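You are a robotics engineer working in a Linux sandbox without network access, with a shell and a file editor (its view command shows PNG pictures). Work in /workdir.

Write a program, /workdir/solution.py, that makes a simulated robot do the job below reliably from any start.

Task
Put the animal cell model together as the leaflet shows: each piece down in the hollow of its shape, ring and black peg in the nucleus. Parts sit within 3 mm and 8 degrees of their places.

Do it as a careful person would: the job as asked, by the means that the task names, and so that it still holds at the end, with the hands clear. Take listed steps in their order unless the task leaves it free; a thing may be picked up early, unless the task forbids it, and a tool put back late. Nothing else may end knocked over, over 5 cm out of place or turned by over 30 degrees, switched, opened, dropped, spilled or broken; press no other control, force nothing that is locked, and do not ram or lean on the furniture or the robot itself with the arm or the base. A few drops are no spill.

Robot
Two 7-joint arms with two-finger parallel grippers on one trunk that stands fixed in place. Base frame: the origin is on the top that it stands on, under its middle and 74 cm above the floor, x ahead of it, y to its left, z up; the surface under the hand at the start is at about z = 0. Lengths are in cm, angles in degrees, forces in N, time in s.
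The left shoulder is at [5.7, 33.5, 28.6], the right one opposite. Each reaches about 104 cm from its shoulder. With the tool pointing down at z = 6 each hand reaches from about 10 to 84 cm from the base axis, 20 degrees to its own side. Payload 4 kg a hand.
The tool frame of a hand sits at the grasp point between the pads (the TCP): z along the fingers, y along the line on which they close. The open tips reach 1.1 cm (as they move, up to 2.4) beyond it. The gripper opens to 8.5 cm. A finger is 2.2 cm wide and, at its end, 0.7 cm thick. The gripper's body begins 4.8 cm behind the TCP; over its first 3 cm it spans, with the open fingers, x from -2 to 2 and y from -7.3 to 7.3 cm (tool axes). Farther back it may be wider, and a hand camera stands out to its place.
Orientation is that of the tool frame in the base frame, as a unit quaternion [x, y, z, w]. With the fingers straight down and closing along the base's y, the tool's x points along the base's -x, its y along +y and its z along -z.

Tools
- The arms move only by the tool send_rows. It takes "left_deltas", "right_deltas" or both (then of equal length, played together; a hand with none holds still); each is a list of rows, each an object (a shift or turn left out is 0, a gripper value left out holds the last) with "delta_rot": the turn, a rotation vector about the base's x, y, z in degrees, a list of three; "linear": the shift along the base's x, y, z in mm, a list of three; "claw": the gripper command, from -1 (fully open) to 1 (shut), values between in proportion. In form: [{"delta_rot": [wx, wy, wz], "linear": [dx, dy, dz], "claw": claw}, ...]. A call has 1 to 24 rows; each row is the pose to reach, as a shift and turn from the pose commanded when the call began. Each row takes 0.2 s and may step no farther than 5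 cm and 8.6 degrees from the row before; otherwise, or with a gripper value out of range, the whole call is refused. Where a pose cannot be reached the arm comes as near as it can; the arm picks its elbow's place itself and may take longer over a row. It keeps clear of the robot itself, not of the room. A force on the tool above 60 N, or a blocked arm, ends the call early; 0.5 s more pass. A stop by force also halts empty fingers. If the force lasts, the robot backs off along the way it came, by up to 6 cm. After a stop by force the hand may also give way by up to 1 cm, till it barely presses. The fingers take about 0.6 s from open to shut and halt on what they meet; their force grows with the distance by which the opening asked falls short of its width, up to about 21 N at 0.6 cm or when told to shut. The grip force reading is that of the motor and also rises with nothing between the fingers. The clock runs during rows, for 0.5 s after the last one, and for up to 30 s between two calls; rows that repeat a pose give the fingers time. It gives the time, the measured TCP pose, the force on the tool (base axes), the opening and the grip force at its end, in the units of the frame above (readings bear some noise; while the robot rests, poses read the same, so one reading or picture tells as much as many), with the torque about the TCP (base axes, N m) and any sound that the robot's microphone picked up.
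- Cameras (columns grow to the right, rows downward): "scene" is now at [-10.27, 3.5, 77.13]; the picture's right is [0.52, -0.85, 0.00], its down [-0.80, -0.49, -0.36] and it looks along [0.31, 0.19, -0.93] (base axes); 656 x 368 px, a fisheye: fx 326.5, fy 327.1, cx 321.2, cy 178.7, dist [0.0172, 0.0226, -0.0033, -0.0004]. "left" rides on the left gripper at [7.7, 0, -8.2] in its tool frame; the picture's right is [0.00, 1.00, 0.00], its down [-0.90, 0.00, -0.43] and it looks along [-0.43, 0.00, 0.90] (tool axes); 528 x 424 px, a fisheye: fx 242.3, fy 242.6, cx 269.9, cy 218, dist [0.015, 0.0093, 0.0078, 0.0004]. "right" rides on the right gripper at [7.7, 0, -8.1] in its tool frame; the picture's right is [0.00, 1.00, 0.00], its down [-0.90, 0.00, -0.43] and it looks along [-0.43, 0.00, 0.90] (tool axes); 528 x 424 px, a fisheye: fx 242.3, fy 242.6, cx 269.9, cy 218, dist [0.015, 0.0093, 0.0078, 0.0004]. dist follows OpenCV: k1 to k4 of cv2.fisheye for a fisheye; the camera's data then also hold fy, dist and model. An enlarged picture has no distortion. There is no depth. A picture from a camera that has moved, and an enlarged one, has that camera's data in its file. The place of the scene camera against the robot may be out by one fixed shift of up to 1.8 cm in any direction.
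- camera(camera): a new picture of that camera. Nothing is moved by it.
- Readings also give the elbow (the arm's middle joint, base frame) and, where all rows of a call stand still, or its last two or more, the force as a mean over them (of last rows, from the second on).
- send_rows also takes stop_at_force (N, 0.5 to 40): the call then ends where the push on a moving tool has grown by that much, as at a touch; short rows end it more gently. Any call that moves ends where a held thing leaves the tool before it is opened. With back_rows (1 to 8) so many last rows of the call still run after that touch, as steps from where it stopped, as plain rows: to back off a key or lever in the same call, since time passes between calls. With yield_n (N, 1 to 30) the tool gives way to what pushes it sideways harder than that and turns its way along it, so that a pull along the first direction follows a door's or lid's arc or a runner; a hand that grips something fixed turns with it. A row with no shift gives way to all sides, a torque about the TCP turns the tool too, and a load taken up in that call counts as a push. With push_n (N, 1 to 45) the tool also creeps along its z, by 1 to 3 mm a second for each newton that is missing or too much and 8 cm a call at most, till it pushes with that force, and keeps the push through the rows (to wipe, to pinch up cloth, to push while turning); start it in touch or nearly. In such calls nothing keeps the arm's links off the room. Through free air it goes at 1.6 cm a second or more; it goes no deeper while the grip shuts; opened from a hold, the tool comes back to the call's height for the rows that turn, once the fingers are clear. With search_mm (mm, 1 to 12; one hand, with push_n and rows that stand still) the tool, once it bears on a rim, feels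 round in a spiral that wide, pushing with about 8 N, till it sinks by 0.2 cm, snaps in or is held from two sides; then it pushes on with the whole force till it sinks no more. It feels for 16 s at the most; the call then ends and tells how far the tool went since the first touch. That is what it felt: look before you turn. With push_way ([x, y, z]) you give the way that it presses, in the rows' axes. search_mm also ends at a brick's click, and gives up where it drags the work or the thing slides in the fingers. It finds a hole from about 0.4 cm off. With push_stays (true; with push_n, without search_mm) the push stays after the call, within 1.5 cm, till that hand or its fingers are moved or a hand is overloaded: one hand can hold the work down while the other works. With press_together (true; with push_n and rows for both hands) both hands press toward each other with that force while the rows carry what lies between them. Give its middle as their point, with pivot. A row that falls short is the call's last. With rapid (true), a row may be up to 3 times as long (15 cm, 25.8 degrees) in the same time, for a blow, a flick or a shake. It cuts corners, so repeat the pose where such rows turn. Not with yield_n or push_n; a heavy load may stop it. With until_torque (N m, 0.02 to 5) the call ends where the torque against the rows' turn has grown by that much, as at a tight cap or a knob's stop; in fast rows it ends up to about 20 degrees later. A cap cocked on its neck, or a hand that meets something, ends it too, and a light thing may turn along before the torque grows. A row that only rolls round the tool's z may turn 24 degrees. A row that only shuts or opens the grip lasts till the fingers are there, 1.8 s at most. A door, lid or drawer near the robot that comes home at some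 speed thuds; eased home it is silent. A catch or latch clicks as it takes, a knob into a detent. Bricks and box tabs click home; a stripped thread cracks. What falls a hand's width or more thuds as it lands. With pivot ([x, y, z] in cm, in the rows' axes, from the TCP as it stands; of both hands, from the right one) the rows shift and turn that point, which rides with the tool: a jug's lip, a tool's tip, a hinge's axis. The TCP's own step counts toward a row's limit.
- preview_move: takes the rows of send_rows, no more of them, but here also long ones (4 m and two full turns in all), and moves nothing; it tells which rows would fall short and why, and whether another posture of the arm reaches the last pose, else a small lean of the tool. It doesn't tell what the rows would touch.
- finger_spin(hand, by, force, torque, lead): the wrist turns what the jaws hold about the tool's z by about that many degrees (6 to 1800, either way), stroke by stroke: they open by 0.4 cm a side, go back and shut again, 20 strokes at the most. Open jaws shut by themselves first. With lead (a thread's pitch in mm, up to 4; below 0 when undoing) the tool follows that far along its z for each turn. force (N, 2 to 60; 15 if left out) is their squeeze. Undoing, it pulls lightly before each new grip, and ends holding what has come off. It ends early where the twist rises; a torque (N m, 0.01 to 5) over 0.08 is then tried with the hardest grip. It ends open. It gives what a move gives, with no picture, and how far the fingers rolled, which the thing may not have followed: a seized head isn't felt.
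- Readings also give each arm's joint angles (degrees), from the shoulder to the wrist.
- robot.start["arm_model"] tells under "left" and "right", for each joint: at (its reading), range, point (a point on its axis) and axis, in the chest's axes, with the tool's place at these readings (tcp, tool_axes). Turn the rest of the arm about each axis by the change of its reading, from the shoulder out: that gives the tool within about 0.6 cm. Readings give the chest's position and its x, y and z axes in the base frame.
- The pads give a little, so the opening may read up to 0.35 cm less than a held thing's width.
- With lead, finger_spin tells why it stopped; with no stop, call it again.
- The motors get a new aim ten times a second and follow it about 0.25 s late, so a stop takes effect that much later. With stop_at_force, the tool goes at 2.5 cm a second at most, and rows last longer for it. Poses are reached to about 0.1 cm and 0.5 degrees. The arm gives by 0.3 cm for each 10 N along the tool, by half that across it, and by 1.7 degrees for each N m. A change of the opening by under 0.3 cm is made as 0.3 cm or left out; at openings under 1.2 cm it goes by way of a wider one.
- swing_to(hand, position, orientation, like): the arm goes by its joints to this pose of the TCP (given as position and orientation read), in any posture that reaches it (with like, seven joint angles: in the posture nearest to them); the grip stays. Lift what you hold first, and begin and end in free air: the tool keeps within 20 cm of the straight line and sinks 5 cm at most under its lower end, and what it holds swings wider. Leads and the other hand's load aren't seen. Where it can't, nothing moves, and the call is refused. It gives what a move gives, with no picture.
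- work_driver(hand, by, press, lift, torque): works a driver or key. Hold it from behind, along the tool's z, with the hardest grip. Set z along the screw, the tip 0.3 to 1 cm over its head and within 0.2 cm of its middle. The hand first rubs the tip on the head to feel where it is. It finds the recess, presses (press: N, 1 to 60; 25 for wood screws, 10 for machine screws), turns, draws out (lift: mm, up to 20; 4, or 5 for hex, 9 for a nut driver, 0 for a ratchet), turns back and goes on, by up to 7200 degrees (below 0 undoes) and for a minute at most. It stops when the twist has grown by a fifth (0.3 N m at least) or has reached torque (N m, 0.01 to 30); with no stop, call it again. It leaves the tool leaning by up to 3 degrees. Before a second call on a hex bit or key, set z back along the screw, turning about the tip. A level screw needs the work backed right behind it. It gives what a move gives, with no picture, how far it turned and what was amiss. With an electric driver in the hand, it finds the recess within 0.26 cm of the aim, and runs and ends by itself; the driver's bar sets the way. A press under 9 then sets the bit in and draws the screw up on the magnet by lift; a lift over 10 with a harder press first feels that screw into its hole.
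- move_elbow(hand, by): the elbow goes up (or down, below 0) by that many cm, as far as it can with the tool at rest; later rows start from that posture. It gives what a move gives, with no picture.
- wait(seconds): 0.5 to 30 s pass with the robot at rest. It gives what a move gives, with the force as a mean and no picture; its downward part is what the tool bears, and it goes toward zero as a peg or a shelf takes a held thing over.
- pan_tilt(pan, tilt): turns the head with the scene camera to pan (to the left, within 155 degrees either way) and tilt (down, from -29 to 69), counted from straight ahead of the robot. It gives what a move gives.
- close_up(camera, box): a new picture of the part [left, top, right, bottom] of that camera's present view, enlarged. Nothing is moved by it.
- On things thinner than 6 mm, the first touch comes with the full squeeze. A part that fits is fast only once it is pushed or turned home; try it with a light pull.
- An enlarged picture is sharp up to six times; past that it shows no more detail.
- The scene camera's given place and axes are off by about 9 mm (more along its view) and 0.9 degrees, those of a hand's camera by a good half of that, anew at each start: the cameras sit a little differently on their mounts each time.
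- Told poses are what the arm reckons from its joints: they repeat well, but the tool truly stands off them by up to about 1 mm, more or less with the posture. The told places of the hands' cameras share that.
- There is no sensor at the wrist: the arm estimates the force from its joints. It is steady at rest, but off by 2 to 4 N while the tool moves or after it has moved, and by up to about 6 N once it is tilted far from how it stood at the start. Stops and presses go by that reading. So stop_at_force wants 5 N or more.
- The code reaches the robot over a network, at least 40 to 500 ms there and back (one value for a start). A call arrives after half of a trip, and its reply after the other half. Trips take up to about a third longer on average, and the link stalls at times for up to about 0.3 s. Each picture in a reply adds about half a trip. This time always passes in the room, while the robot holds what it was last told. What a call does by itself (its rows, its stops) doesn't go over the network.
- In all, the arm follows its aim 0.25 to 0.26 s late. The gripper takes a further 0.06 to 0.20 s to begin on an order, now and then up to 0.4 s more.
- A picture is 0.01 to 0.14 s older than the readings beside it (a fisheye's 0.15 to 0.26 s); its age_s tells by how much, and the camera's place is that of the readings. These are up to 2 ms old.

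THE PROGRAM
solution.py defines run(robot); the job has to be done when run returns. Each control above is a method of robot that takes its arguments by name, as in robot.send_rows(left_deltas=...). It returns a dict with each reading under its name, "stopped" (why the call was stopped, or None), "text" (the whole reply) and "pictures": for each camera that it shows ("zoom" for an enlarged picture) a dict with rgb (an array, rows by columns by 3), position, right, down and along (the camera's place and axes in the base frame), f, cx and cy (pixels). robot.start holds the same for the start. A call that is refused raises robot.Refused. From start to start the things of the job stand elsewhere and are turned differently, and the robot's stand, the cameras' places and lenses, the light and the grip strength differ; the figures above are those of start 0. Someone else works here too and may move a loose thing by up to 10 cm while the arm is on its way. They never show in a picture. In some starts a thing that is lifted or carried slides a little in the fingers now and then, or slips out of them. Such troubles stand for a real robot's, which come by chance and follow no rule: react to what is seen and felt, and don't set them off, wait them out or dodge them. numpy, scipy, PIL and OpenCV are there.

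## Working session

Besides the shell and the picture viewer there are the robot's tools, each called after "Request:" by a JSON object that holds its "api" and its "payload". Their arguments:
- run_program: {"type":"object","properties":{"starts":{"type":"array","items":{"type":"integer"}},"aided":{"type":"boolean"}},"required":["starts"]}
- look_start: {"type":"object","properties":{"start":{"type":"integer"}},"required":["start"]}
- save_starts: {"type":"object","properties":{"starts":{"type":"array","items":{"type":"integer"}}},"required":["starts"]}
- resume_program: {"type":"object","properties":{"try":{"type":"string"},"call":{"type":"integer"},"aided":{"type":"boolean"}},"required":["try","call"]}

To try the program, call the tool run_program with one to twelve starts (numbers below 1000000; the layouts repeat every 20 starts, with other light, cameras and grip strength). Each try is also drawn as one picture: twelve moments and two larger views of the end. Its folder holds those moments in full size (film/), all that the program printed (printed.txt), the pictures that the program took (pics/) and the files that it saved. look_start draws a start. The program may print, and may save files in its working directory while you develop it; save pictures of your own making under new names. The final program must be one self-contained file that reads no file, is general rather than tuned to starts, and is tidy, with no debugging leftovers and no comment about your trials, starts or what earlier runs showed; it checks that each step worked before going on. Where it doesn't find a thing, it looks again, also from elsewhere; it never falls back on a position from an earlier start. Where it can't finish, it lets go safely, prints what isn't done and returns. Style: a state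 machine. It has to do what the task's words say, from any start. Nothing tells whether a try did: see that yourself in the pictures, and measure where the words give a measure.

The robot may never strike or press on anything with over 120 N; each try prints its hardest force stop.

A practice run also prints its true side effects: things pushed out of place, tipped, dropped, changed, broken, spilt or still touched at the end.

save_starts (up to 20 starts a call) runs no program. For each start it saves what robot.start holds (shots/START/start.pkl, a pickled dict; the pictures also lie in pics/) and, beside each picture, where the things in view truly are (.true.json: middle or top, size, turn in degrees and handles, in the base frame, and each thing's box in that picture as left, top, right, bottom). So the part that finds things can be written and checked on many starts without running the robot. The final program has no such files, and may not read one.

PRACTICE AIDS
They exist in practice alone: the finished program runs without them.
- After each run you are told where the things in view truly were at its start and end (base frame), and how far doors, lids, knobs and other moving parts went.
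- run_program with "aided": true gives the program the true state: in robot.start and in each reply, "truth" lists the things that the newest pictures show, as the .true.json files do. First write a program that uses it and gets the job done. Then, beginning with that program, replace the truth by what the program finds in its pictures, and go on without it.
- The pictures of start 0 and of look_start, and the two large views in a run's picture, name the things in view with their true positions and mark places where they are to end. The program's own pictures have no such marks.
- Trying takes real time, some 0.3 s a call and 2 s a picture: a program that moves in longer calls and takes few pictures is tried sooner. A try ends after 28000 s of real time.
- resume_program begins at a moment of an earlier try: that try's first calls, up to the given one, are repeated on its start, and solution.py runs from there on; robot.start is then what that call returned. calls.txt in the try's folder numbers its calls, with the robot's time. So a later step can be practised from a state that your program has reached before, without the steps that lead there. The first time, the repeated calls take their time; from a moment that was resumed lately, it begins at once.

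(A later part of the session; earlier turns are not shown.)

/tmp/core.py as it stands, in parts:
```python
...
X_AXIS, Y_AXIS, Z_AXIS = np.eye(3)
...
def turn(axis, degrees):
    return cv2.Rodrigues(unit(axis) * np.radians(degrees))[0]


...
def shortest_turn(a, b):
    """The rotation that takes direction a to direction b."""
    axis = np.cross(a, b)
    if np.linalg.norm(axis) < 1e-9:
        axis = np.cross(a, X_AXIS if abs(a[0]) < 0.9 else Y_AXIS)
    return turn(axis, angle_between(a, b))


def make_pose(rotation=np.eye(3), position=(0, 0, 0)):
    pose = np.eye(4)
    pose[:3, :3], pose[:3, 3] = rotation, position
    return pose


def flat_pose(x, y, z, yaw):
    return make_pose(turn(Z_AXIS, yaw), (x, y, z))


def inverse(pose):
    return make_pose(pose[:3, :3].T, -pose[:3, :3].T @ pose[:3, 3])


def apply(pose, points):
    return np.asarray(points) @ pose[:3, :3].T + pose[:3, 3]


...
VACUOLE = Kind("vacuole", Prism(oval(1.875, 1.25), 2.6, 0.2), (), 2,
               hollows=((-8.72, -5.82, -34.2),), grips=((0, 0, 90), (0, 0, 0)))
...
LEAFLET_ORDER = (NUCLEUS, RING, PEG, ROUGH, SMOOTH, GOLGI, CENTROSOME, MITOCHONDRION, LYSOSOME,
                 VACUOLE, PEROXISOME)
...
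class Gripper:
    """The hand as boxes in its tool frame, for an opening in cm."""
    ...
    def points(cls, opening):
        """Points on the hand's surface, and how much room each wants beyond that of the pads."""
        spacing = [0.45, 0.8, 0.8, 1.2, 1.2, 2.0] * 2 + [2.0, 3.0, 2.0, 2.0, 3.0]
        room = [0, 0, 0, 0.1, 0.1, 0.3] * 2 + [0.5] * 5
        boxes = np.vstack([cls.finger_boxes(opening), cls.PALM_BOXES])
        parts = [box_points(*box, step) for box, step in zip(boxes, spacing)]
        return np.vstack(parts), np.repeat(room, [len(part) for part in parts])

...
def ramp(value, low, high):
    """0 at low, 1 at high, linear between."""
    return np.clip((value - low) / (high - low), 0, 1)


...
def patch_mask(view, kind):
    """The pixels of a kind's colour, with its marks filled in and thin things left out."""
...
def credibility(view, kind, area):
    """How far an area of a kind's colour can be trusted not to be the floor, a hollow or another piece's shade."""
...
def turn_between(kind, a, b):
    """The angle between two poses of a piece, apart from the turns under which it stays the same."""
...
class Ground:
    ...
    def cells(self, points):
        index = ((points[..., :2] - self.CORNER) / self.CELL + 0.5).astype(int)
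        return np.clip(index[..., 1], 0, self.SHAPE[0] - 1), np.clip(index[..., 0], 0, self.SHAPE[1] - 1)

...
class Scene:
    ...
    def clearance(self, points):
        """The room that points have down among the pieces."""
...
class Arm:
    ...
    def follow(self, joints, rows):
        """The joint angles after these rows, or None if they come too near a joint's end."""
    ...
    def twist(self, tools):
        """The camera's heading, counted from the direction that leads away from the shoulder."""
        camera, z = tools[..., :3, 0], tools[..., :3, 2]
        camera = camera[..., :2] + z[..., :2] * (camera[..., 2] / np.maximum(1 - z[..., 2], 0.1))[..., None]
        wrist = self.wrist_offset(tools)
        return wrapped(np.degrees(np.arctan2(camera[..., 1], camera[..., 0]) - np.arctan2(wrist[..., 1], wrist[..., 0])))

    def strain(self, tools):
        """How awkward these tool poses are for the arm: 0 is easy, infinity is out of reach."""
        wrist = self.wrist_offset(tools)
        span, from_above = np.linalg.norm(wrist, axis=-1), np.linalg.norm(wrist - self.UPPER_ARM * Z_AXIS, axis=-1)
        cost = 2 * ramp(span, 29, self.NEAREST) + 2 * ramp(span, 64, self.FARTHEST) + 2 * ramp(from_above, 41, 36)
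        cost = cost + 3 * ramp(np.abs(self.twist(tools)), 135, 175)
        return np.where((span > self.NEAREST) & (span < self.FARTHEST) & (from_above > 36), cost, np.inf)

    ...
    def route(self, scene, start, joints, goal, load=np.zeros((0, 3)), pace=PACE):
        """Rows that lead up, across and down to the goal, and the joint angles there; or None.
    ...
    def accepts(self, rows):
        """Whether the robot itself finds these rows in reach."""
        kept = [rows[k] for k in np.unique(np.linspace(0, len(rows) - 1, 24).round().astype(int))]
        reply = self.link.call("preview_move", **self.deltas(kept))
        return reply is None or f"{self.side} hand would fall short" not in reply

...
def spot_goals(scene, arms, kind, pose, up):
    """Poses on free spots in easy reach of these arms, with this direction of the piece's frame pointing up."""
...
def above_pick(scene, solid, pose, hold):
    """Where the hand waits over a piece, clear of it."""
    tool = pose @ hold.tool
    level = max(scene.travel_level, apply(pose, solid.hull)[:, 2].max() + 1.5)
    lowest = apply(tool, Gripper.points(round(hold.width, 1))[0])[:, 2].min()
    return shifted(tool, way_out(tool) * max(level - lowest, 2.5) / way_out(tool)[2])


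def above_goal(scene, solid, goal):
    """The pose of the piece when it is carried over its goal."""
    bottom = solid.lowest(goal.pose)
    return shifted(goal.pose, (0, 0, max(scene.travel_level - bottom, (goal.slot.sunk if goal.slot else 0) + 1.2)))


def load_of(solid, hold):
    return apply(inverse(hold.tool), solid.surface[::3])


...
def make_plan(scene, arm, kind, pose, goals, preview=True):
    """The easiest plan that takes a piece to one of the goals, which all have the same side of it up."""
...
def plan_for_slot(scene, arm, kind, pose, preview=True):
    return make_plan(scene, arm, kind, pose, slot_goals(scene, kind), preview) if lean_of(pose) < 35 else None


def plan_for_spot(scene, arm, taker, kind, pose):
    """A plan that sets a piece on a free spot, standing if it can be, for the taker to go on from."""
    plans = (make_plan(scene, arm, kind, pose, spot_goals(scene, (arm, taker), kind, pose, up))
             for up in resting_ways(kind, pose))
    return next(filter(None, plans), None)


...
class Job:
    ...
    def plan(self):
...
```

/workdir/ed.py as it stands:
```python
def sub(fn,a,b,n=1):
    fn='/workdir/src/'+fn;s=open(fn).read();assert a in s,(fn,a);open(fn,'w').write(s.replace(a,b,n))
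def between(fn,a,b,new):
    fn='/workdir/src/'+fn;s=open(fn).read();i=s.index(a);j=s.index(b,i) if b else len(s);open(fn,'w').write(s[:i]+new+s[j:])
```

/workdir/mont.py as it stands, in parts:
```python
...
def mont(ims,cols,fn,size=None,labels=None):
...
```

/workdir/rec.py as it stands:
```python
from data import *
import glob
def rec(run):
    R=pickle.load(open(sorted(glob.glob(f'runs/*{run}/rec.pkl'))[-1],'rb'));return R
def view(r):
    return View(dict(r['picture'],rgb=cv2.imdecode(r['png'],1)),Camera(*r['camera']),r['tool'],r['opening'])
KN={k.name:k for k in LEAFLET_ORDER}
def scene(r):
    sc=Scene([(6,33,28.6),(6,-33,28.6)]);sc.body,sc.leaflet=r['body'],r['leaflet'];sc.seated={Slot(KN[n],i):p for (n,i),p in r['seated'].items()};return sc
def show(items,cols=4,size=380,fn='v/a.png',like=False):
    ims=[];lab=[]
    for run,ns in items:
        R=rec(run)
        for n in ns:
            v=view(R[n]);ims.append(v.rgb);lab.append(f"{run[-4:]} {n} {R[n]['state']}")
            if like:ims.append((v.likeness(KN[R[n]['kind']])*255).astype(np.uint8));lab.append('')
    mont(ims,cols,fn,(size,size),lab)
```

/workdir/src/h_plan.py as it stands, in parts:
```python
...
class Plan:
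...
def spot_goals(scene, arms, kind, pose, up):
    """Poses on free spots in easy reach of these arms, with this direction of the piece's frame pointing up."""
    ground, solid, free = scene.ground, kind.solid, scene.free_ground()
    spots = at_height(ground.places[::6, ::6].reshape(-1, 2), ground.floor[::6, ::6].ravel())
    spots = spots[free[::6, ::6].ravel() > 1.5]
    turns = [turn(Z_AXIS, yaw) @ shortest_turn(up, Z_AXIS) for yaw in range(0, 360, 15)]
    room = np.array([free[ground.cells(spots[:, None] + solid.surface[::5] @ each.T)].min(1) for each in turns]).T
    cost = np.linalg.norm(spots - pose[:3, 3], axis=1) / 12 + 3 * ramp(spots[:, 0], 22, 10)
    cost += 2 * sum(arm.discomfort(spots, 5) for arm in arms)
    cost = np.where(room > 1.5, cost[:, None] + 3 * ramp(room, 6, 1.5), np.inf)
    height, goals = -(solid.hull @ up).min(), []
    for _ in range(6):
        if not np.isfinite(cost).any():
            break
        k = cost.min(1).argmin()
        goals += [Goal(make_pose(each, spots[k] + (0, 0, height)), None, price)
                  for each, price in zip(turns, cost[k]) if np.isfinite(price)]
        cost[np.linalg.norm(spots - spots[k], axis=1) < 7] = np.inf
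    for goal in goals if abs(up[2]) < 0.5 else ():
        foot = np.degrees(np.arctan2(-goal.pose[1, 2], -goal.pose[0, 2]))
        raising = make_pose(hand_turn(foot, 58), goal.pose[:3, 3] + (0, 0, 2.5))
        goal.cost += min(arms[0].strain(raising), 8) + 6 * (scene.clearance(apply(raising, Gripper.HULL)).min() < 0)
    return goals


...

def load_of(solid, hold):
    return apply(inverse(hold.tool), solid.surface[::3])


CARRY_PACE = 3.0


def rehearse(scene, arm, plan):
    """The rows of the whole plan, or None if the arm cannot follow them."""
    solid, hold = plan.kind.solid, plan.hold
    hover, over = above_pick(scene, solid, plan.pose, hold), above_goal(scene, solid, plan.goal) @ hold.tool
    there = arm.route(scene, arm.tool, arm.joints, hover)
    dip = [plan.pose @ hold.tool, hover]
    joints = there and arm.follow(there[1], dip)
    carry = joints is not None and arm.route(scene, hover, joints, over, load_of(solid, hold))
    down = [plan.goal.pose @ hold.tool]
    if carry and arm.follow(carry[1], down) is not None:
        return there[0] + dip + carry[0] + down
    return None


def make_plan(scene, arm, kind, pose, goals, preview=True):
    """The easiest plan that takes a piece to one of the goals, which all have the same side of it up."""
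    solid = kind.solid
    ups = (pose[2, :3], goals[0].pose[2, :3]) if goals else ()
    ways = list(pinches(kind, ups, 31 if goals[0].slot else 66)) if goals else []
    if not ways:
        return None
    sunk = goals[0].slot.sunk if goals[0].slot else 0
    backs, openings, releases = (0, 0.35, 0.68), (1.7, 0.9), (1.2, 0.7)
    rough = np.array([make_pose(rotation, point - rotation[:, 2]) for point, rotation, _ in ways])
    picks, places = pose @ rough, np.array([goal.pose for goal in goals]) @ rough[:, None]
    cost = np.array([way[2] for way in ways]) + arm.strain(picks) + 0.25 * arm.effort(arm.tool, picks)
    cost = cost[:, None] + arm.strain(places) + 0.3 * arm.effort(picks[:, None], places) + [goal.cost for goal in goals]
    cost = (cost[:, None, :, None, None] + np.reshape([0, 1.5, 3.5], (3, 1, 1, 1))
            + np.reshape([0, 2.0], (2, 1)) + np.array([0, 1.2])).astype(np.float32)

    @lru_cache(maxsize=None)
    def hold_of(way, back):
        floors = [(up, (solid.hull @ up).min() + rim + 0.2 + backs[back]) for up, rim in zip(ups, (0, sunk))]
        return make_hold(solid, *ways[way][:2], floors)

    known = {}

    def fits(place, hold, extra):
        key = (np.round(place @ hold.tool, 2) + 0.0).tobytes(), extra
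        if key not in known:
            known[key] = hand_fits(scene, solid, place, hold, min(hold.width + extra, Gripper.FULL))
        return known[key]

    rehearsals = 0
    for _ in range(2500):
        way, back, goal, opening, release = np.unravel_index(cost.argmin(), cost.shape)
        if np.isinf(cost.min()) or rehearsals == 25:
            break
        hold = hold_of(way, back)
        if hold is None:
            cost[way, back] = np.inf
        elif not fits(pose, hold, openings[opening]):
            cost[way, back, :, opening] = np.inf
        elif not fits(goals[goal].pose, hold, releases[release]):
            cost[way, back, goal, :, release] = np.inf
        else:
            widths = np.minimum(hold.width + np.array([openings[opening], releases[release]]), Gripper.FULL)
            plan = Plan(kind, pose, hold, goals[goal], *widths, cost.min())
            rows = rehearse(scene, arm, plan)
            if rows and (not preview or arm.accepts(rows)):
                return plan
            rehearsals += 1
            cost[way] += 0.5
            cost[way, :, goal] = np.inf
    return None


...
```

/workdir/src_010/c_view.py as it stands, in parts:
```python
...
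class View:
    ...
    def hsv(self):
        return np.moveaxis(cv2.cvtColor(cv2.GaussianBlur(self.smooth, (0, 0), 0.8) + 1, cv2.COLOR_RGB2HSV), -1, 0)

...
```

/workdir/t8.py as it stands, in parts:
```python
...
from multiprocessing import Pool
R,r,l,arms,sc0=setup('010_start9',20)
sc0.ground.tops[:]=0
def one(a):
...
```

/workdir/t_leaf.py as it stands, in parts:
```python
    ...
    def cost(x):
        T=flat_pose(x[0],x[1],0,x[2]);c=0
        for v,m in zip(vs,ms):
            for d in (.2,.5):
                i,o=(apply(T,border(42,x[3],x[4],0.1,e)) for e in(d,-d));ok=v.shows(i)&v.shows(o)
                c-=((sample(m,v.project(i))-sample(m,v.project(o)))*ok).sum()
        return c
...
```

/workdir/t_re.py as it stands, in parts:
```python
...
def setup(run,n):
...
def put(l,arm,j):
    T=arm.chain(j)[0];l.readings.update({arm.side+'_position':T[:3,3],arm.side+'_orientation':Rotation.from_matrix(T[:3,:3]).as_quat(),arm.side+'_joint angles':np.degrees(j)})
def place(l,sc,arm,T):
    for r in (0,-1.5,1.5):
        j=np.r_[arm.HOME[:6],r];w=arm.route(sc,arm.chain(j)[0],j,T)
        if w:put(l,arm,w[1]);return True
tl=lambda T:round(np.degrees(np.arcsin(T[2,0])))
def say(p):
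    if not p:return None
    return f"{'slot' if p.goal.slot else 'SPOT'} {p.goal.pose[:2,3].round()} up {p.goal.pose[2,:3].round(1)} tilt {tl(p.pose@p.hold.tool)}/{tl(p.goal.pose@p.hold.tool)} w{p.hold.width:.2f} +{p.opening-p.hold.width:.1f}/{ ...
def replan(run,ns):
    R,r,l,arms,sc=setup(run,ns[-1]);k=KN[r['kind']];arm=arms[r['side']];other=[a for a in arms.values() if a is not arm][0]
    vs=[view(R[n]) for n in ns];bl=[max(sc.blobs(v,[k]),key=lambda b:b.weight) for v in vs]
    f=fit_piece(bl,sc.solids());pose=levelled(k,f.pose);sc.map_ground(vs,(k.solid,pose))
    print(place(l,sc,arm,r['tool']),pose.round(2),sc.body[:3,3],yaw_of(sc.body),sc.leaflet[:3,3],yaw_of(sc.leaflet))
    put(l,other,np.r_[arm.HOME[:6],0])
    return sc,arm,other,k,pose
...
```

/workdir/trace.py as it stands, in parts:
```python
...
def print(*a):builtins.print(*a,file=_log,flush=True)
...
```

```bash
cd /workdir && sed -i 's/^sc0.ground.tops\[:\]=0/sc0.ground.tops[:]=0;sc0.ground.height=cv2.dilate(sc0.ground.floor,np.ones((3,3),np.uint8))/; s/(38,36)/(38,30)/' t8.py && python3 t8.py | awk '!/^(chroma|black|lyso|perox)/ || /NONE/' | cut -c1-170
```

```text
nucleu [-0.0, -0.0, -1.0] left 20 ['[-0.5, -0.9, 0.0] w5.6 c15', '[0.0, 0.0, 1.0] w5.6 c11', 'SLOT'] 3.4
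nucleu [-0.0, -0.0, -1.0] right 160 ['[0.9, 0.3, 0.0] w5.6 c18', '[0.0, 0.0, 1.0] w5.6 c12', 'SLOT'] 0.6
nucleu [1.0, 0.0, 0.0] left 20 ['[0.0, 0.0, 1.0] w5.6 c21', 'SLOT'] 0.3
nucleu [1.0, 0.0, 0.0] right 160 ['[0.0, 0.0, 1.0] w5.6 c14', 'SLOT'] 0.3
rough  [-0.0, -0.0, -1.0] left 20 ['NONE'] 1.8
rough  [-0.0, -0.0, -1.0] right 160 ['[-0.0, -1.0, 0.0] w2.4 c36', '[0.0, 0.0, 1.0] w2.5 c27', 'SLOT'] 2.1
rough  [0.0, 1.0, 0.0] left 20 ['[0.0, 0.7, 0.7] w2.6 c19', 'SLOT'] 0.6
rough  [0.0, 1.0, 0.0] right 160 ['[0.0, 0.7, 0.7] w2.6 c21', 'SLOT'] 0.5
rough  [-0.0, -1.0, 0.0] left 20 ['[0.0, 0.0, 1.0] w2.4 c26', 'SLOT'] 0.3
rough  [-0.0, -1.0, 0.0] right 160 ['[0.0, 0.0, 1.0] w2.5 c28', 'SLOT'] 0.4
smooth [-0.0, -0.0, -1.0] left 20 ['[0.3, -1.0, -0.0] w4.8 c17', '[0.0, 0.0, 1.0] w4.8 c17', 'SLOT'] 1.5
smooth [-0.0, -0.0, -1.0] right 160 ['[0.5, 0.9, 0.0] w5.1 c19', '[0.0, 0.0, 1.0] w5.1 c18', 'SLOT'] 0.4
smooth [0.47, 0.88, 0.0] left 20 ['[0.0, 0.0, 1.0] w5.1 c21', 'SLOT'] 0.3
smooth [0.47, 0.88, 0.0] right 160 ['[0.0, 0.0, 1.0] w5.1 c23', 'SLOT'] 0.2
smooth [-1.0, 0.0, 0.0] left 20 ['[0.0, 0.0, 1.0] w1.6 c13', 'SLOT'] 0.2
smooth [-1.0, 0.0, 0.0] right 160 ['[-1.0, 0.0, 0.0] w1.4 c4', '[-1.0, 0.0, 0.0] w1.4 c1', '[-1.0, 0.0, 0.0] w1.4 c1', '[-1.0, 0.0, 0.0] w1.4 c1', '[-1.0, 0.0, 0.0] w1.4 
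smooth [0.28, -0.96, 0.0] left 20 ['[0.3, -1.0, -0.0] w2.6 c2', '[0.0, 0.0, 1.0] w4.8 c15', 'SLOT'] 1.3
smooth [0.28, -0.96, 0.0] right 160 ['[0.0, 0.0, 1.0] w4.6 c20', 'SLOT'] 0.2
golgi  [-0.0, -0.0, -1.0] left 20 ['[0.0, 1.0, 0.0] w5.8 c18', '[0.0, 0.0, 1.0] w5.8 c11', 'SLOT'] 0.7
golgi  [-0.0, -0.0, -1.0] right 160 ['[0.8, 0.6, -0.0] w4.4 c19', '[0.0, 0.0, 1.0] w4.4 c17', 'SLOT'] 0.3
golgi  [0.77, 0.64, 0.0] left 20 ['[0.0, 0.0, 1.0] w4.4 c22', 'SLOT'] 0.5
golgi  [0.77, 0.64, 0.0] right 160 ['[0.0, 0.0, 1.0] w4.4 c23', 'SLOT'] 0.2
golgi  [0.0, 1.0, 0.0] left 20 ['[0.0, 0.0, 1.0] w5.8 c14', 'SLOT'] 0.2
golgi  [0.0, 1.0, 0.0] right 160 ['[0.0, 0.0, 1.0] w5.8 c15', 'SLOT'] 0.2
golgi  [-0.74, 0.67, 0.0] left 20 ['[0.0, 0.0, 1.0] w4.5 c22', 'SLOT'] 0.2
golgi  [-0.74, 0.67, 0.0] right 160 ['[0.0, 0.0, 1.0] w4.5 c23', 'SLOT'] 0.5
golgi  [-0.0, -1.0, 0.0] left 20 ['[0.0, 0.0, 1.0] w5.8 c17', 'SLOT'] 0.4
golgi  [-0.0, -1.0, 0.0] right 160 ['[-0.0, -1.0, 0.0] w2.6 c5', '[0.0, 0.0, 1.0] w5.8 c16', 'SLOT'] 1.6
centro [-0.0, -0.0, -1.0] left 20 ['[0.6, -0.8, 0.0] w3.7 c22', '[0.0, 0.0, 1.0] w3.7 c21', 'SLOT'] 0.8
centro [-0.0, -0.0, -1.0] right 160 ['[0.6, -0.8, 0.0] w3.7 c23', '[0.0, 0.0, 1.0] w3.7 c18', 'SLOT'] 0.5
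centro [0.0, 1.0, 0.0] left 20 ['[0.0, 0.0, 1.0] w3.0 c13', 'SLOT'] 0.2
centro [0.0, 1.0, 0.0] right 160 ['[0.0, 0.0, 1.0] w3.0 c15', 'SLOT'] 0.2
centro [-1.0, 0.0, 0.0] left 20 ['[0.0, 0.0, 1.0] w2.6 c14', 'SLOT'] 0.2
centro [-1.0, 0.0, 0.0] right 160 ['[-1.0, 0.0, 0.0] w2.6 c5', '[0.0, 0.0, 1.0] w2.6 c18', 'SLOT'] 0.8
centro [0.62, -0.79, 0.0] left 20 ['[0.6, -0.8, 0.0] w2.6 c2', '[0.0, 0.0, 1.0] w3.7 c22', 'SLOT'] 0.8
centro [0.62, -0.79, 0.0] right 160 ['[0.0, 0.0, 1.0] w3.7 c19', 'SLOT'] 0.2
mitoch [-0.0, -0.0, -1.0] left 20 ['[0.0, 1.0, 0.0] w4.5 c16', '[0.0, 0.0, 1.0] w4.5 c11', 'SLOT'] 0.6
mitoch [-0.0, -0.0, -1.0] right 160 ['[-0.0, -1.0, 0.0] w4.5 c16', '[-0.0, -1.0, 0.0] w4.5 c2', '[-0.0, -1.0, 0.0] w4.5 c2', '[-0.0, -1.0, 0.0] w4.5 c2', '[-0.0, -1.0, 0.
mitoch [0.0, 1.0, 0.0] left 20 ['[0.0, 0.0, 1.0] w4.5 c14', 'SLOT'] 0.2
mitoch [0.0, 1.0, 0.0] right 160 ['[0.0, 0.0, 1.0] w4.5 c15', 'SLOT'] 0.2
mitoch [-0.0, -1.0, 0.0] left 20 ['[0.0, 0.0, 1.0] w4.5 c16', 'SLOT'] 0.4
mitoch [-0.0, -1.0, 0.0] right 160 ['[-0.0, -1.0, 0.0] w2.6 c5', '[0.0, 0.0, 1.0] w4.5 c13', 'SLOT'] 1.7
vacuol [-0.0, -0.0, -1.0] left 20 ['[0.0, -1.0, -0.0] w3.8 c14', '[0.0, 0.0, 1.0] w3.8 c13', 'SLOT'] 0.3
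vacuol [-0.0, -0.0, -1.0] right 160 ['[0.0, -1.0, -0.0] w3.8 c16', '[0.0, -1.0, -0.0] w2.6 c2', '[0.0, -1.0, -0.0] w2.6 c2', '[0.0, -1.0, -0.0] w2.6 c2', '[0.0, -1.0, -0.
vacuol [0.03, 1.0, 0.0] left 20 ['[0.0, 0.0, 1.0] w3.8 c14', 'SLOT'] 0.1
vacuol [0.03, 1.0, 0.0] right 160 ['[0.0, 0.0, 1.0] w3.8 c16', 'SLOT'] 0.1
vacuol [-0.03, -1.0, 0.0] left 20 ['[0.0, 0.0, 1.0] w3.8 c13', 'SLOT'] 0.1
vacuol [-0.03, -1.0, 0.0] right 160 ['[-0.0, -1.0, 0.0] w2.6 c5', '[0.0, 0.0, 1.0] w3.8 c14', 'SLOT'] 1.3
```

```bash
cd /workdir && cat > t7.py <<'E'
from t_re import *
import core
R,r,l,arms,sc=setup('010_start9',20)
sc.ground.tops[:]=0;sc.ground.height=cv2.dilate(sc.ground.floor,np.ones((3,3),np.uint8))
k=VACUOLE;arm=arms['right'];put(l,arm,np.r_[arm.HOME[:6],0])
up=-Z_AXIS
pose=make_pose(turn(Z_AXIS,160)@shortest_turn(up,Z_AXIS),(30,-28,1.9))
for i in range(2):
    p=plan_for_spot(sc,arm,arm,k,pose);print(say(p));pose=p.goal.pose
print(pose.round(2))
o=core.rehearse
def re(sc,arm,plan):
    solid, hold = plan.kind.solid, plan.hold
    hover, over = above_pick(sc, solid, plan.pose, hold), above_goal(sc, solid, plan.goal) @ hold.tool
    there = arm.route(sc, arm.tool, arm.joints, hover)
    dip = [plan.pose @ hold.tool, hover]
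    joints = there and arm.follow(there[1], dip)
    carry = joints is not None and arm.route(sc, hover, joints, over, load_of(solid, hold))
    print(say(plan),bool(there),joints is not None,bool(carry),arm.twist(hover).round(),there and np.degrees(there[1]).round())
    return o(sc,arm,plan)
core.rehearse=re
print(say(make_plan(sc,arm,k,pose,spot_goals(sc,(arm,arm),k,pose,Z_AXIS))))
print(np.degrees(arm.limits).round())
E
python3 t7.py
```

```text
SPOT [ 38. -30.] up [ 0. -1. -0.] tilt 60/-30 w3.75 +1.7/1.2 c16.0 at [ 0.  -1.5 -1. ]
SPOT [ 38. -30.] up [ 0. -1. -0.] tilt 0/0 w2.60 +1.7/1.2 c1.8 at [ 0.  -1.3 -0. ]
[[ 9.60e-01  3.00e-02 -2.90e-01  3.80e+01]
 [ 2.90e-01  1.00e-02  9.60e-01 -2.95e+01]
 [ 3.00e-02 -1.00e+00 -0.00e+00  1.85e+00]
 [ 0.00e+00  0.00e+00  0.00e+00  1.00e+00]]
SPOT [ 38. -30.] up [0. 0. 1.] tilt 65/-25 w3.75 +1.7/1.2 c11.5 at [ 0.  -0.9  1.4] False False False -129.0 None
SPOT [ 38. -30.] up [0. 0. 1.] tilt 65/-25 w3.75 +1.7/1.2 c12.2 at [ 0.  -0.9  1.4] False False False -129.0 None
SPOT [ 38. -30.] up [0. 0. 1.] tilt 65/-25 w3.75 +1.7/1.2 c12.7 at [ 0.  -0.9  1.4] False False False -129.0 None
SPOT [ 38. -30.] up [0. 0. 1.] tilt 65/-25 w3.75 +1.7/1.2 c13.3 at [ 0.  -0.9  1.4] False False False -129.0 None
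SPOT [ 38. -30.] up [0. 0. 1.] tilt 60/-30 w3.75 +1.7/1.2 c13.4 at [ 0.  -1.   1.4] False False False -127.0 None
SPOT [ 38. -30.] up [0. 0. 1.] tilt 65/-25 w3.75 +1.7/1.2 c13.9 at [ 0.  -0.9  1.4] False False False -129.0 None
SPOT [ 38. -30.] up [0. 0. 1.] tilt 60/-30 w3.75 +1.7/1.2 c14.1 at [ 0.  -1.   1.4] False False False -127.0 None
SPOT [ 38. -30.] up [0. 0. 1.] tilt 65/-25 w3.75 +1.7/1.2 c14.4 at [ 0.  -0.9  1.4] False False False -129.0 None
SPOT [ 38. -30.] up [0. 0. 1.] tilt 60/-30 w3.75 +1.7/1.2 c14.7 at [ 0.  -1.   1.4] False False False -127.0 None
SPOT [ 38. -30.] up [0. 0. 1.] tilt 65/-25 w3.75 +1.7/1.2 c14.9 at [ 0.  -0.9  1.4] False False False -129.0 None
SPOT [ 38. -30.] up [0. 0. 1.] tilt 60/-30 w3.75 +1.7/1.2 c15.2 at [ 0.  -1.   1.4] False False False -127.0 None
SPOT [ 38. -30.] up [0. 0. 1.] tilt 55/-35 w3.75 +1.7/1.2 c15.3 at [ 0.  -1.2  1.4] False False False -125.0 None
SPOT [ 38. -30.] up [0. 0. 1.] tilt 65/-25 w3.75 +1.7/1.2 c15.3 at [ 0.  -0.9  1.4] False False False -127.0 None
SPOT [ 38. -30.] up [0. 0. 1.] tilt 65/-25 w3.75 +1.7/1.2 c15.4 at [ 0.  -0.9  1.4] False False False -129.0 None
SPOT [ 38. -30.] up [0. 0. 1.] tilt 60/-30 w3.75 +1.7/1.2 c15.8 at [ 0.  -1.   1.4] False False False -127.0 None
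SPOT [ 38. -30.] up [0. 0. 1.] tilt 55/-35 w3.75 +1.7/1.2 c16.0 at [ 0.  -1.2  1.4] False False False -125.0 None
SPOT [ 38. -30.] up [0. 0. 1.] tilt 65/-25 w3.75 +1.7/1.2 c16.0 at [ 0.  -0.9  1.4] False False False -127.0 None
SPOT [ 36. -19.] up [0. 0. 1.] tilt 65/-25 w3.75 +1.7/1.2 c16.1 at [ 0.  -0.9  1.4] False False False -129.0 None
SPOT [ 38. -30.] up [0. 0. 1.] tilt 60/-30 w3.75 +1.7/1.2 c16.3 at [ 0.  -1.   1.4] False False False -127.0 None
SPOT [ 38. -30.] up [0. 0. 1.] tilt 55/-35 w3.75 +1.7/1.2 c16.6 at [ 0.  -1.2  1.4] False False False -125.0 None
SPOT [ 38. -30.] up [0. 0. 1.] tilt 65/-25 w3.75 +1.7/1.2 c16.6 at [ 0.  -0.9  1.4] False False False -127.0 None
SPOT [ 38. -30.] up [0. 0. 1.] tilt 65/-25 w3.75 +1.7/1.2 c16.7 at [ 0.  -0.9  1.4] False False False -129.0 None
SPOT [ 38. -30.] up [0. 0. 1.] tilt 60/-30 w3.75 +1.7/1.2 c16.8 at [ 0.  -1.   1.4] False False False -127.0 None
SPOT [ 38. -30.] up [0. 0. 1.] tilt 55/-35 w3.75 +1.7/1.2 c17.1 at [ 0.  -1.2  1.4] False False False -125.0 None
SPOT [ 38. -30.] up [0. 0. 1.] tilt 50/-40 w3.75 +1.7/1.2 c17.1 at [ 0.  -1.3  1.4] True False False -123.0 [  49.   41.    0.  123.   50.   59. -166.]
None
[[-175.  175.]
 [-126.  126.]
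 [-175.  175.]
 [   2.  145.]
 [-175.  175.]
 [-117.  117.]
 [-175.  175.]]
```

```bash
cd /workdir && python3 - <<'E'
from ed import *
between('h_plan.py','def rehearse(','def make_plan(','''def rehearse_pick(scene, arm, solid, pose, hold):
    """The rows down to a piece and up again, and the joint angles after them; None if the arm cannot follow."""
    hover = above_pick(scene, solid, pose, hold)
    there = arm.route(scene, arm.tool, arm.joints, hover)
    dip = [pose @ hold.tool, hover]
    joints = there and arm.follow(there[1], dip)
    return None if joints is None else (there[0] + dip, joints)


def rehearse_carry(scene, arm, solid, hold, pick, goal):
    """The rows of the pick and on to the goal; None if the arm cannot follow."""
    rows, joints = pick
    load = apply(inverse(hold.tool), solid.surface[::3])
    carry = arm.route(scene, rows[-1], joints, above_goal(scene, solid, goal) @ hold.tool, load)
    down = [goal.pose @ hold.tool]
    return rows + carry[0] + down if carry and arm.follow(carry[1], down) is not None else None


''')
between('h_plan.py','def load_of(','CARRY_PACE','')
sub('h_plan.py','''    known = {}
''','''    @lru_cache(maxsize=None)
    def pick_of(way, back):
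        return rehearse_pick(scene, arm, solid, pose, hold_of(way, back))

    known = {}
''')
sub('h_plan.py','''        else:
            widths = np.minimum(hold.width + np.array([openings[opening], releases[release]]), Gripper.FULL)
            plan = Plan(kind, pose, hold, goals[goal], *widths, cost.min())
            rows = rehearse(scene, arm, plan)
            if rows and (not preview or arm.accepts(rows)):
                return plan
''','''        elif pick_of(way, back) is None:
            rehearsals += 1
            cost[way] = np.inf
        else:
            rows = rehearse_carry(scene, arm, solid, hold, pick_of(way, back), goals[goal])
            if rows and (not preview or arm.accepts(rows)):
                widths = np.minimum(hold.width + np.array([openings[opening], releases[release]]), Gripper.FULL)
                return Plan(kind, pose, hold, goals[goal], *widths, cost.min())
''')
sub('h_plan.py','rehearsals == 25','rehearsals == 40')
sub('h_plan.py','''        goal.cost += min(arms[0].strain(raising), 8) + 6 * (scene.clearance(apply(raising, Gripper.HULL)).min() < 0)
    return goals
''','''        goal.cost += min(arms[0].strain(raising), 8) + 5 * ramp(abs(arms[0].twist(raising)), 70, 130)
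        goal.cost += 6 * (scene.clearance(apply(raising, Gripper.HULL)).min() < 0)
    return [goal for goal in goals
            if np.linalg.norm(goal.pose[:3, 3] - pose[:3, 3]) > 6 or turn_between(kind, goal.pose, pose) > 40]
''')
E
python3 t8.py | awk '/NONE/ || !/SLOT/ || /\], .*\], .*\], .*\], /' | cut -c1-170; python3 t_re.py 010_start18 50 51 | tail -5
```

```text
own None
rival None
spot own None
spot other SPOT [ 36. -13.] up [-0. -1.  0.] tilt -40/37 w2.43 +1.7/1.2 c52.5 at [-4.8 -2.8  1.8]
[array([17.46920813, 18.06981357,  3.71000506])]
```

```bash
cd /workdir && cat > t7.py <<'E'
from t_re import *
import core
sc,arm,other,k,pose=replan('010_start18',[50,51])
g=sc.ground
for clear in (0,1):
    if clear:
        for c in((33.4,31.5),(24.2,32.4)):g.tops[np.linalg.norm(g.places-c,axis=2)<5.5]=0
        g.height=cv2.dilate(np.maximum(g.floor,g.tops),np.ones((3,3),np.uint8))
    for arms in((arm,other),(arm,arm)):
        goals=spot_goals(sc,arms,k,pose,Z_AXIS)
        d={}
        for x in goals:d.setdefault(tuple(x.pose[:2,3].round().tolist()),[]).append(round(float(x.cost)))
        print({a:(min(b),len(b)) for a,b in d.items()},say(make_plan(sc,arm,k,pose,goals)))
for xy in((30,36),(30,32),(36,-3)):
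  for yaw in (0,90):
    p=flat_pose(*xy,1.9,yaw);print(xy,yaw,say(plan_for_slot(sc,other,k,p)),say(plan_for_slot(sc,arm,k,p)))
E
python3 t7.py | tail -10; python3 t_slots.py | cut -c1-250
```

```text
{(35.0, -2.0): (6, 5), (40.0, 4.0): (7, 2), (28.0, -1.0): (7, 2), (35.0, -12.0): (8, 4), (20.0, -4.0): (8, 2), (40.0, 23.0): (11, 1)} None
{(48.0, 53.0): (1, 10), (44.0, 59.0): (1, 14), (35.0, 59.0): (1, 11), (28.0, 60.0): (1, 17), (38.0, 41.0): (2, 8), (48.0, 46.0): (2, 6)} None
{(35.0, -2.0): (6, 5), (40.0, 4.0): (7, 2), (28.0, -1.0): (7, 2), (35.0, -12.0): (8, 4), (20.0, -4.0): (8, 2), (38.0, 23.0): (11, 1)} None
{(48.0, 53.0): (1, 10), (44.0, 59.0): (1, 14), (35.0, 59.0): (1, 11), (28.0, 60.0): (1, 17), (38.0, 40.0): (2, 14), (48.0, 46.0): (2, 6)} None
(30, 36) 0 slot [17. 18.] up [ 0. -0.  1.] tilt 10/10 w2.36 +1.7/1.2 c10.1 at [-1.6 -0.3  3. ] None
(30, 36) 90 slot [17. 18.] up [ 0. -0.  1.] tilt 10/10 w2.36 +1.7/1.2 c9.4 at [ 1.2 -0.2  3. ] None
(30, 32) 0 slot [17. 18.] up [ 0. -0.  1.] tilt 0/0 w2.33 +1.7/0.7 c7.4 at [ 0.  -0.1  2.9] None
(30, 32) 90 slot [17. 18.] up [ 0. -0.  1.] tilt 0/0 w2.33 +1.7/0.7 c7.6 at [ 0.  -0.1  2.9] None
(36, -3) 0 slot [17. 18.] up [ 0. -0.  1.] tilt 0/0 w2.33 +1.7/0.7 c5.8 at [ 0.  -0.1  2.9] None
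(36, -3) 90 slot [17. 18.] up [ 0. -0.  1.] tilt 0/0 w2.33 +1.7/0.7 c6.0 at [ 0.  -0.1  2.9] None
0 (25.6, 6.4, -168.0) 
1 (28.7, 7.5, 27.0) 
2 (35.0, 7.0, -90.0) 
3 (29.0, 8.4, 21.0) 
4 (27.5, -2.8, 163.0) 
5 (34.1, 0.9, 92.0) 
6 (33.7, 6.2, -89.0) 
7 (36.1, 1.0, 85.0) 
8 (26.1, 17.2, -86.0) centr[20, 21]:-10/0 mitoc[19, 15]:10/0 mitoc[24, 29]:-20/0 vacuo[20, 25]:X/0
9 (25.9, -1.9, -168.0) 
10 (23.3, 5.0, -12.0) mitoc[11, 6]:-10/-10 lysos[15, 12]:-10/0 vacuo[14, 1]:-10/-10
11 (26.9, 11.4, 165.0) mitoc[16, 12]:-10/0 lysos[17, 18]:-10/0 perox[22, 19]:-10/0
12 (30.0, -3.0, -90.0) 
13 (30.6, -2.6, -92.0) 
14 (34.9, 7.0, -90.0) 
15 (21.5, 4.7, 179.0) mitoc[11, 3]:-20/-20 perox[15, 11]:-10/0
16 (34.9, 7.0, -90.0) 
17 (33.8, 11.3, -89.0) 
18 (22.4, 12.9, 4.0) rough[17, 18]:X/0 mitoc[11, 11]:10/0 lysos[12, 17]:-20/0
19 (23.0, 3.5, 170.0) mitoc[12, 4]:-10/-10
```

```bash
cd /workdir && cat > t7.py <<'E'
from t_re import *
import core
sc,arm,other,k,pose=replan('010_start18',[50,51])
print(np.degrees(arm.joints).round(),arm.tool.round(2))
o=core.hand_fits;n=[0]
def hf(sc,solid,place,hold,op,margin=.1):
    r=o(sc,solid,place,hold,op,margin);n[0]+=1
    if n[0]<14:
        tool=place@hold.tool;pts,w=Gripper.points(round(op,1));P=apply(tool,pts);c=sc.clearance(P)-w
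        print(r,place[:3,3].round(1),tl(tool),op,c.min().round(2),P[c.argmin()].round(2),sc.ground.height[sc.ground.cells(P[c.argmin()])])
    return r
core.hand_fits=hf
goals=spot_goals(sc,(arm,arm),k,pose,Z_AXIS)
print(say(make_plan(sc,arm,k,pose,goals)),n)
g=sc.ground
im=np.dstack([g.seen*80,(g.floor>0)*160,(g.tops>0)*255]).astype(np.uint8)
P=apply(pose,k.solid.hull);im[g.cells(P)]=255
a=cv2.resize(im.transpose(1,0,2)[::-1,::-1][80:220,50:190],None,fx=4,fy=4,interpolation=0)
R=rec('010_start18')
mont([a[...,::-1],view(R[50]).rgb,view(R[51]).rgb],3,'v/a.png',(420,420),['','',''])
E
python3 t7.py | tail -20
```

```text
 [ 0.   -0.    1.    1.96]
 [ 0.    0.    0.    1.  ]] [2.24025107e+01 1.29664966e+01 1.00075853e-02] 3.314412858919822 [47.  8.  0.] 1.0
[-69.  34. -12. 109. -24.  46. 121.] [[ 0.64 -0.71  0.29 35.88]
 [-0.65 -0.71 -0.29 60.81]
 [ 0.41 -0.   -0.91 10.87]
 [ 0.    0.    0.    1.  ]]
False [42.1 51.2  2. ] 0 4.033920249999706 -3.09 [39.87 52.    1.01] 4.1
False [42.1 51.2  2. ] 0 4.025880643806947 -3.08 [40.15 51.07  1.02] 4.1
False [42.1 51.2  2. ] 0 4.033920249999706 -3.09 [39.87 52.    1.01] 4.1
False [42.1 51.2  2. ] 0 4.025880643806946 -3.08 [39.7  52.01  1.02] 4.1
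False [42.1 51.2  2. ] 0 4.033920249999706 -2.74 [39.87 52.    1.36] 4.1
False [42.1 51.2  2. ] 0 4.025880643806947 -3.08 [40.15 51.07  1.02] 4.1
False [42.1 51.2  2. ] 0 3.233920249999706 -3.17 [40.26 52.05  0.93] 4.1
False [42.1 51.2  2. ] 0 4.025880643806947 -2.73 [40.15 51.07  1.37] 4.1
False [42.1 51.2  2. ] 10 4.078643486832955 -3.08 [39.82 51.81  1.02] 4.1
False [42.1 51.2  2. ] -10 4.078643486832955 -3.08 [40.04 49.99  1.02] 4.1
False [42.1 51.2  2. ] 0 4.025880643806946 -3.08 [39.7  52.01  1.02] 4.1
False [42.1 51.2  2. ] 0 4.033920249999706 -2.74 [39.87 52.    1.36] 4.1
False [42.1 51.2  2. ] 0 3.225880643806947 -3.17 [40.55 51.02  0.93] 4.1
None [396]
```

View /workdir/v/a.png

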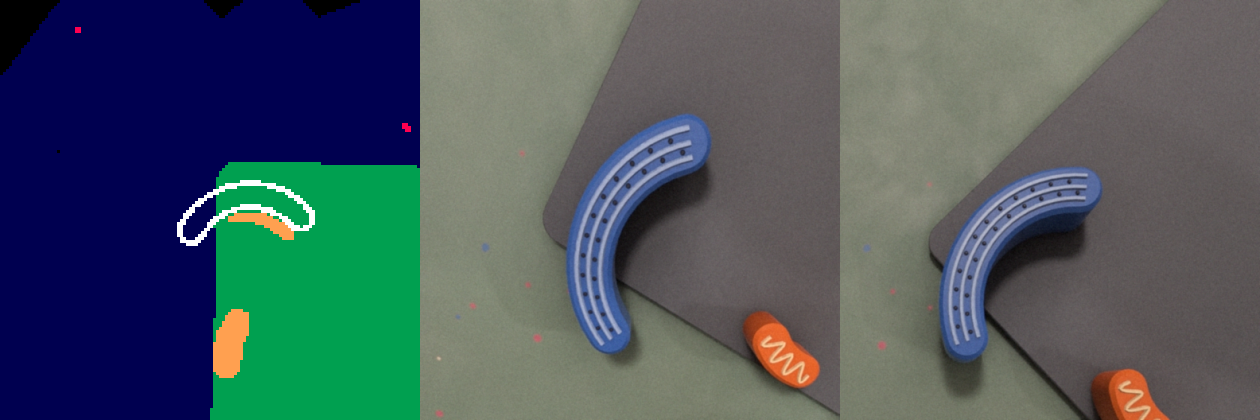

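```bash
cd /workdir && cat src/c_view.py | sed -n 1,175p; cat > t7.py <<'E'
from t_re import *
R=rec('010_start18');ims=[]
for n in (50,51):
    v=view(R[n])
    for k in LEAFLET_ORDER:
        m=patch_mask(v,k)
        c,lab=cv2.connectedComponents(m)
        for i in range(1,c):
            a=(lab==i).astype(np.uint8);print(n,k.name,a.sum()/v.middle_scale**2,credibility(v,k,a),[np.median(x[a>0]).round(2) for x in v.hsv],np.median(v.hsv[2]))
E
python3 t7.py
```

```text
# ---------------------------------------------------------------------------------------------
# Pictures
# ---------------------------------------------------------------------------------------------

def camera_pose(picture):
    axes = np.array([picture["right"], picture["down"], picture["along"]], float).T
    return make_pose(Rotation.from_matrix(axes).as_matrix(), picture["position"])


def ramp(value, low, high):
    """0 at low, 1 at high, linear between."""
    return np.clip((value - low) / (high - low), 0, 1)


def sample(image, pixels, interpolation=cv2.INTER_LINEAR):
    pixels = np.asarray(pixels, np.float32)
    flat = pixels.reshape(-1, 2)
    padded = np.resize(flat, (-(-len(flat) // 256), 256, 2))
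    values = cv2.remap(image, padded, None, interpolation, borderMode=cv2.BORDER_REPLICATE)
    return values.reshape(-1, *image.shape[2:])[:len(flat)].reshape(pixels.shape[:-1] + image.shape[2:])


def disc(diameter):
    return cv2.getStructuringElement(cv2.MORPH_ELLIPSE, (int(diameter) | 1,) * 2)


@dataclass
class Camera:
    """What calibration finds: the correction of a camera's told pose, and the gains that undo its cast."""
    correction: np.ndarray = field(default_factory=lambda: np.eye(4))
    gains: np.ndarray = field(default_factory=lambda: np.ones(3, np.float32))


class View:
    """An enlarged picture from a hand's camera, with the camera's and the hand's pose."""

    def __init__(self, picture, camera, tool, opening):
        self.picture, self.gains = picture, camera.gains
        self.rgb = np.asarray(picture["rgb"])
        self.focal, self.centre = picture["f"], np.array([picture["cx"], picture["cy"]])
        self.size = np.array(self.rgb.shape[1::-1])
        self.told = camera_pose(picture)
        self.pose = self.told @ camera.correction
        self.tool, self.opening = tool, opening
        self.maps, self.patches = {}, {}

    def through(self, camera):
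        """The same picture under another calibration."""
        return View(self.picture, camera, self.tool, self.opening)

    @property
    def eye(self):
        return self.pose[:3, 3]

    def project(self, points):
        local = (points - self.eye) @ self.pose[:3, :3]
        return local[..., :2] / np.maximum(local[..., 2:], 0.1) * self.focal + self.centre

    def rays(self, pixels):
        flat = (np.asarray(pixels, float) - self.centre) / self.focal
        return unit(np.concatenate([flat, np.ones_like(flat[..., :1])], -1) @ self.pose[:3, :3].T)

    def on_level(self, pixels, z):
        rays = self.rays(pixels)
        return self.eye + rays * (z - self.eye[2]) / np.minimum(rays[..., 2:], -0.01)

    def scale(self, point):
        """Pixels per cm at this point."""
        return self.focal / max((point - self.eye) @ self.pose[:3, 2], 1.0)

    def shows(self, points, border=3, margin=0.1):
        """Which points lie in the picture and are not behind the hand."""
        pixels = self.project(points)
        inside = ((pixels > border) & (pixels < self.size - 1 - border)).all(-1)
        to_tool = inverse(self.tool)
        inside[inside] = ~Gripper.hides(apply(to_tool, self.eye), apply(to_tool, points[inside]),
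                                        self.opening, margin)
        return inside

    @cached_property
    def smooth(self):
        image = cv2.GaussianBlur(self.rgb.astype(np.float32), (0, 0), 1.0)
        return image * (1 + (self.gains - 1) * ramp(image.min(2, keepdims=True), 255, 225))

    @cached_property
    def logarithm(self):
        return np.log(self.smooth + 15)

    @cached_property
    def hsv(self):
        return np.moveaxis(cv2.cvtColor(cv2.GaussianBlur(self.smooth, (0, 0), 0.8) + 1, cv2.COLOR_RGB2HSV), -1, 0)

    @cached_property
    def greenness(self):
        """About 0.01 on a board and 0.12 on the table."""
        r, g, b = np.moveaxis(cv2.GaussianBlur(self.smooth, (0, 0), 1.5) + 4, -1, 0)
        return 1 - (0.6 * r + 0.4 * b) / g

    @cached_property
    def middle_scale(self):
        return self.scale(self.on_level(self.size / 2, 2.0))

    def likeness(self, kind):
        """For each pixel, how much its colour is that of this kind of piece, from 0 to 1."""
        if kind not in self.maps:
            hue, saturation, value = self.hsv
            if kind is PEG:
                shade, dull = value / np.median(value), ramp(saturation, 0.4, 0.32)
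                violet = ramp(self.greenness, -0.015, -0.035) * ramp(np.abs(hue - 295), 62, 52)
                by_others = self.grown(self.thick(violet * np.maximum(ramp(shade, 0.9, 1.1), 1 - dull), 0.3), 1.2)
                violet *= dull * ramp(shade + 0.45 * by_others, 1.1, 0.95)
                black = dull * ramp(shade, 0.41, 0.35) * ramp(self.greenness, 0.07, 0.05)
                result = np.maximum(violet, black * self.grown(self.thick(violet, 0.3), 1.5))
            elif kind.tint:
                low, high, outer, inner = kind.tint
                off = np.abs(wrapped(hue - (low + high) / 2)) - (high - low) / 2
                least = outer + (inner - outer) * ramp(off, 0, (low - high) / 3)
                result = ramp(off, 2, -2) * ramp(saturation, 0.8 * least, 1.2 * least)
                if kind is RING:
                    result *= ramp(saturation, 0.34, 0.28)
            else:
                grey = ramp(self.greenness, 0.095, 0.065) * ramp(saturation, 0.2, 0.15)
                grey *= 1 - ramp(self.greenness, -0.03, -0.06) * (hue > 200)
                light = value / np.where(saturation > 0.22, 1.9, 1 - 0.32 * grey)
                small = cv2.resize(light, None, fx=4 / self.middle_scale, fy=4 / self.middle_scale)
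                around = cv2.medianBlur(np.clip(small / 1.5, 0, 255).astype(np.uint8), 37) * 1.5
                result = grey * ramp(light / cv2.resize(around + 1, light.shape[::-1]), 1.15, 1.55)
            self.maps[kind] = (result * self.open_area).astype(np.float32)
        return self.maps[kind]

    def cover(self, solid, pose):
        """The pixels that a piece at this pose covers."""
        area = np.zeros(self.size[::-1], np.uint8)
        for z in np.linspace(-1, 1, 14) * (solid.height / 2 - 0.08):
            cv2.fillPoly(area, [self.project(apply(pose, at_height(solid.outline.points, z))).astype(np.int32)], 1)
        return cv2.morphologyEx(area, cv2.MORPH_CLOSE, disc(0.25 * self.middle_scale))

    def hull_of(self, points):
        """The pixels that a convex thing covers, given by points on it."""
        area = np.zeros(self.size[::-1], np.uint8)
        points = points[(points - self.eye) @ self.pose[:3, 2] > 1]
        if len(points) > 2:
            cv2.fillConvexPoly(area, cv2.convexHull(self.project(points).astype(np.int32)), 1)
        return area

    def grown(self, area, by):
        return cv2.dilate(area, disc(2 * by * self.middle_scale))

    def thick(self, area, least):
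        """The parts of an area that are at least so many cm wide."""
        return cv2.morphologyEx((area > 0.5).astype(np.uint8), cv2.MORPH_OPEN, disc(least * self.middle_scale))

    @cached_property
    def open_area(self):
        """The pixels that the hand leaves free."""
        boxes = np.vstack([Gripper.finger_boxes(self.opening), Gripper.PALM_BOXES[:1]])
        return sum(self.hull_of(apply(self.tool, box_points(low - 0.15, high + 0.15, 2.0))) for low, high in boxes) == 0

    @cached_property
    def cream(self):
        """The pixels that have the colour of the body's top."""
        r, g, b = np.moveaxis(self.smooth + 4, -1, 0)
        tinted = (g > 0.77 * r) & (g < 1.02 * r) & (b > 0.5 * g) & (b < 0.94 * g) & (g > 60)
        window = int(np.clip(3 * self.middle_scale, 9, 201)) | 1
        brightest = cv2.dilate(np.where(tinted, g, 0), np.ones((window, window), np.uint8))
        return tinted & (g > 0.66 * brightest)


@dataclass
class Fit:
    """A thing's pose, how well the pictures bear it out (0 to 1), and by how many edge points."""
    pose: np.ndarray
    quality: float
50 chromatin ring 0.22375288267139282 0.0 [np.float32(271.29), np.float32(0.1), np.float32(23.66)] 126.07709
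50 black peg 6.854056044669504 0.9820555448532104 [np.float32(281.85), np.float32(0.05), np.float32(28.47)] 126.07709
50 rough reticulum 33.454664876835665 0.8678085207939148 [np.float32(219.5), np.float32(0.5), np.float32(158.1)] 126.07709
50 mitochondrion 7.6970991638959125 0.8779103755950928 [np.float32(19.81), np.float32(0.75), np.float32(208.49)] 126.07709
51 black peg 6.217928424204718 0.9821682572364807 [np.float32(286.1), np.float32(0.06), np.float32(25.71)] 102.084015
51 rough reticulum 35.48270640526983 0.7936466336250305 [np.float32(220.42), np.float32(0.41), np.float32(151.33)] 102.084015
51 mitochondrion 7.747518216023162 0.8946957588195801 [np.float32(19.33), np.float32(0.73), np.float32(188.25)] 102.084015
```

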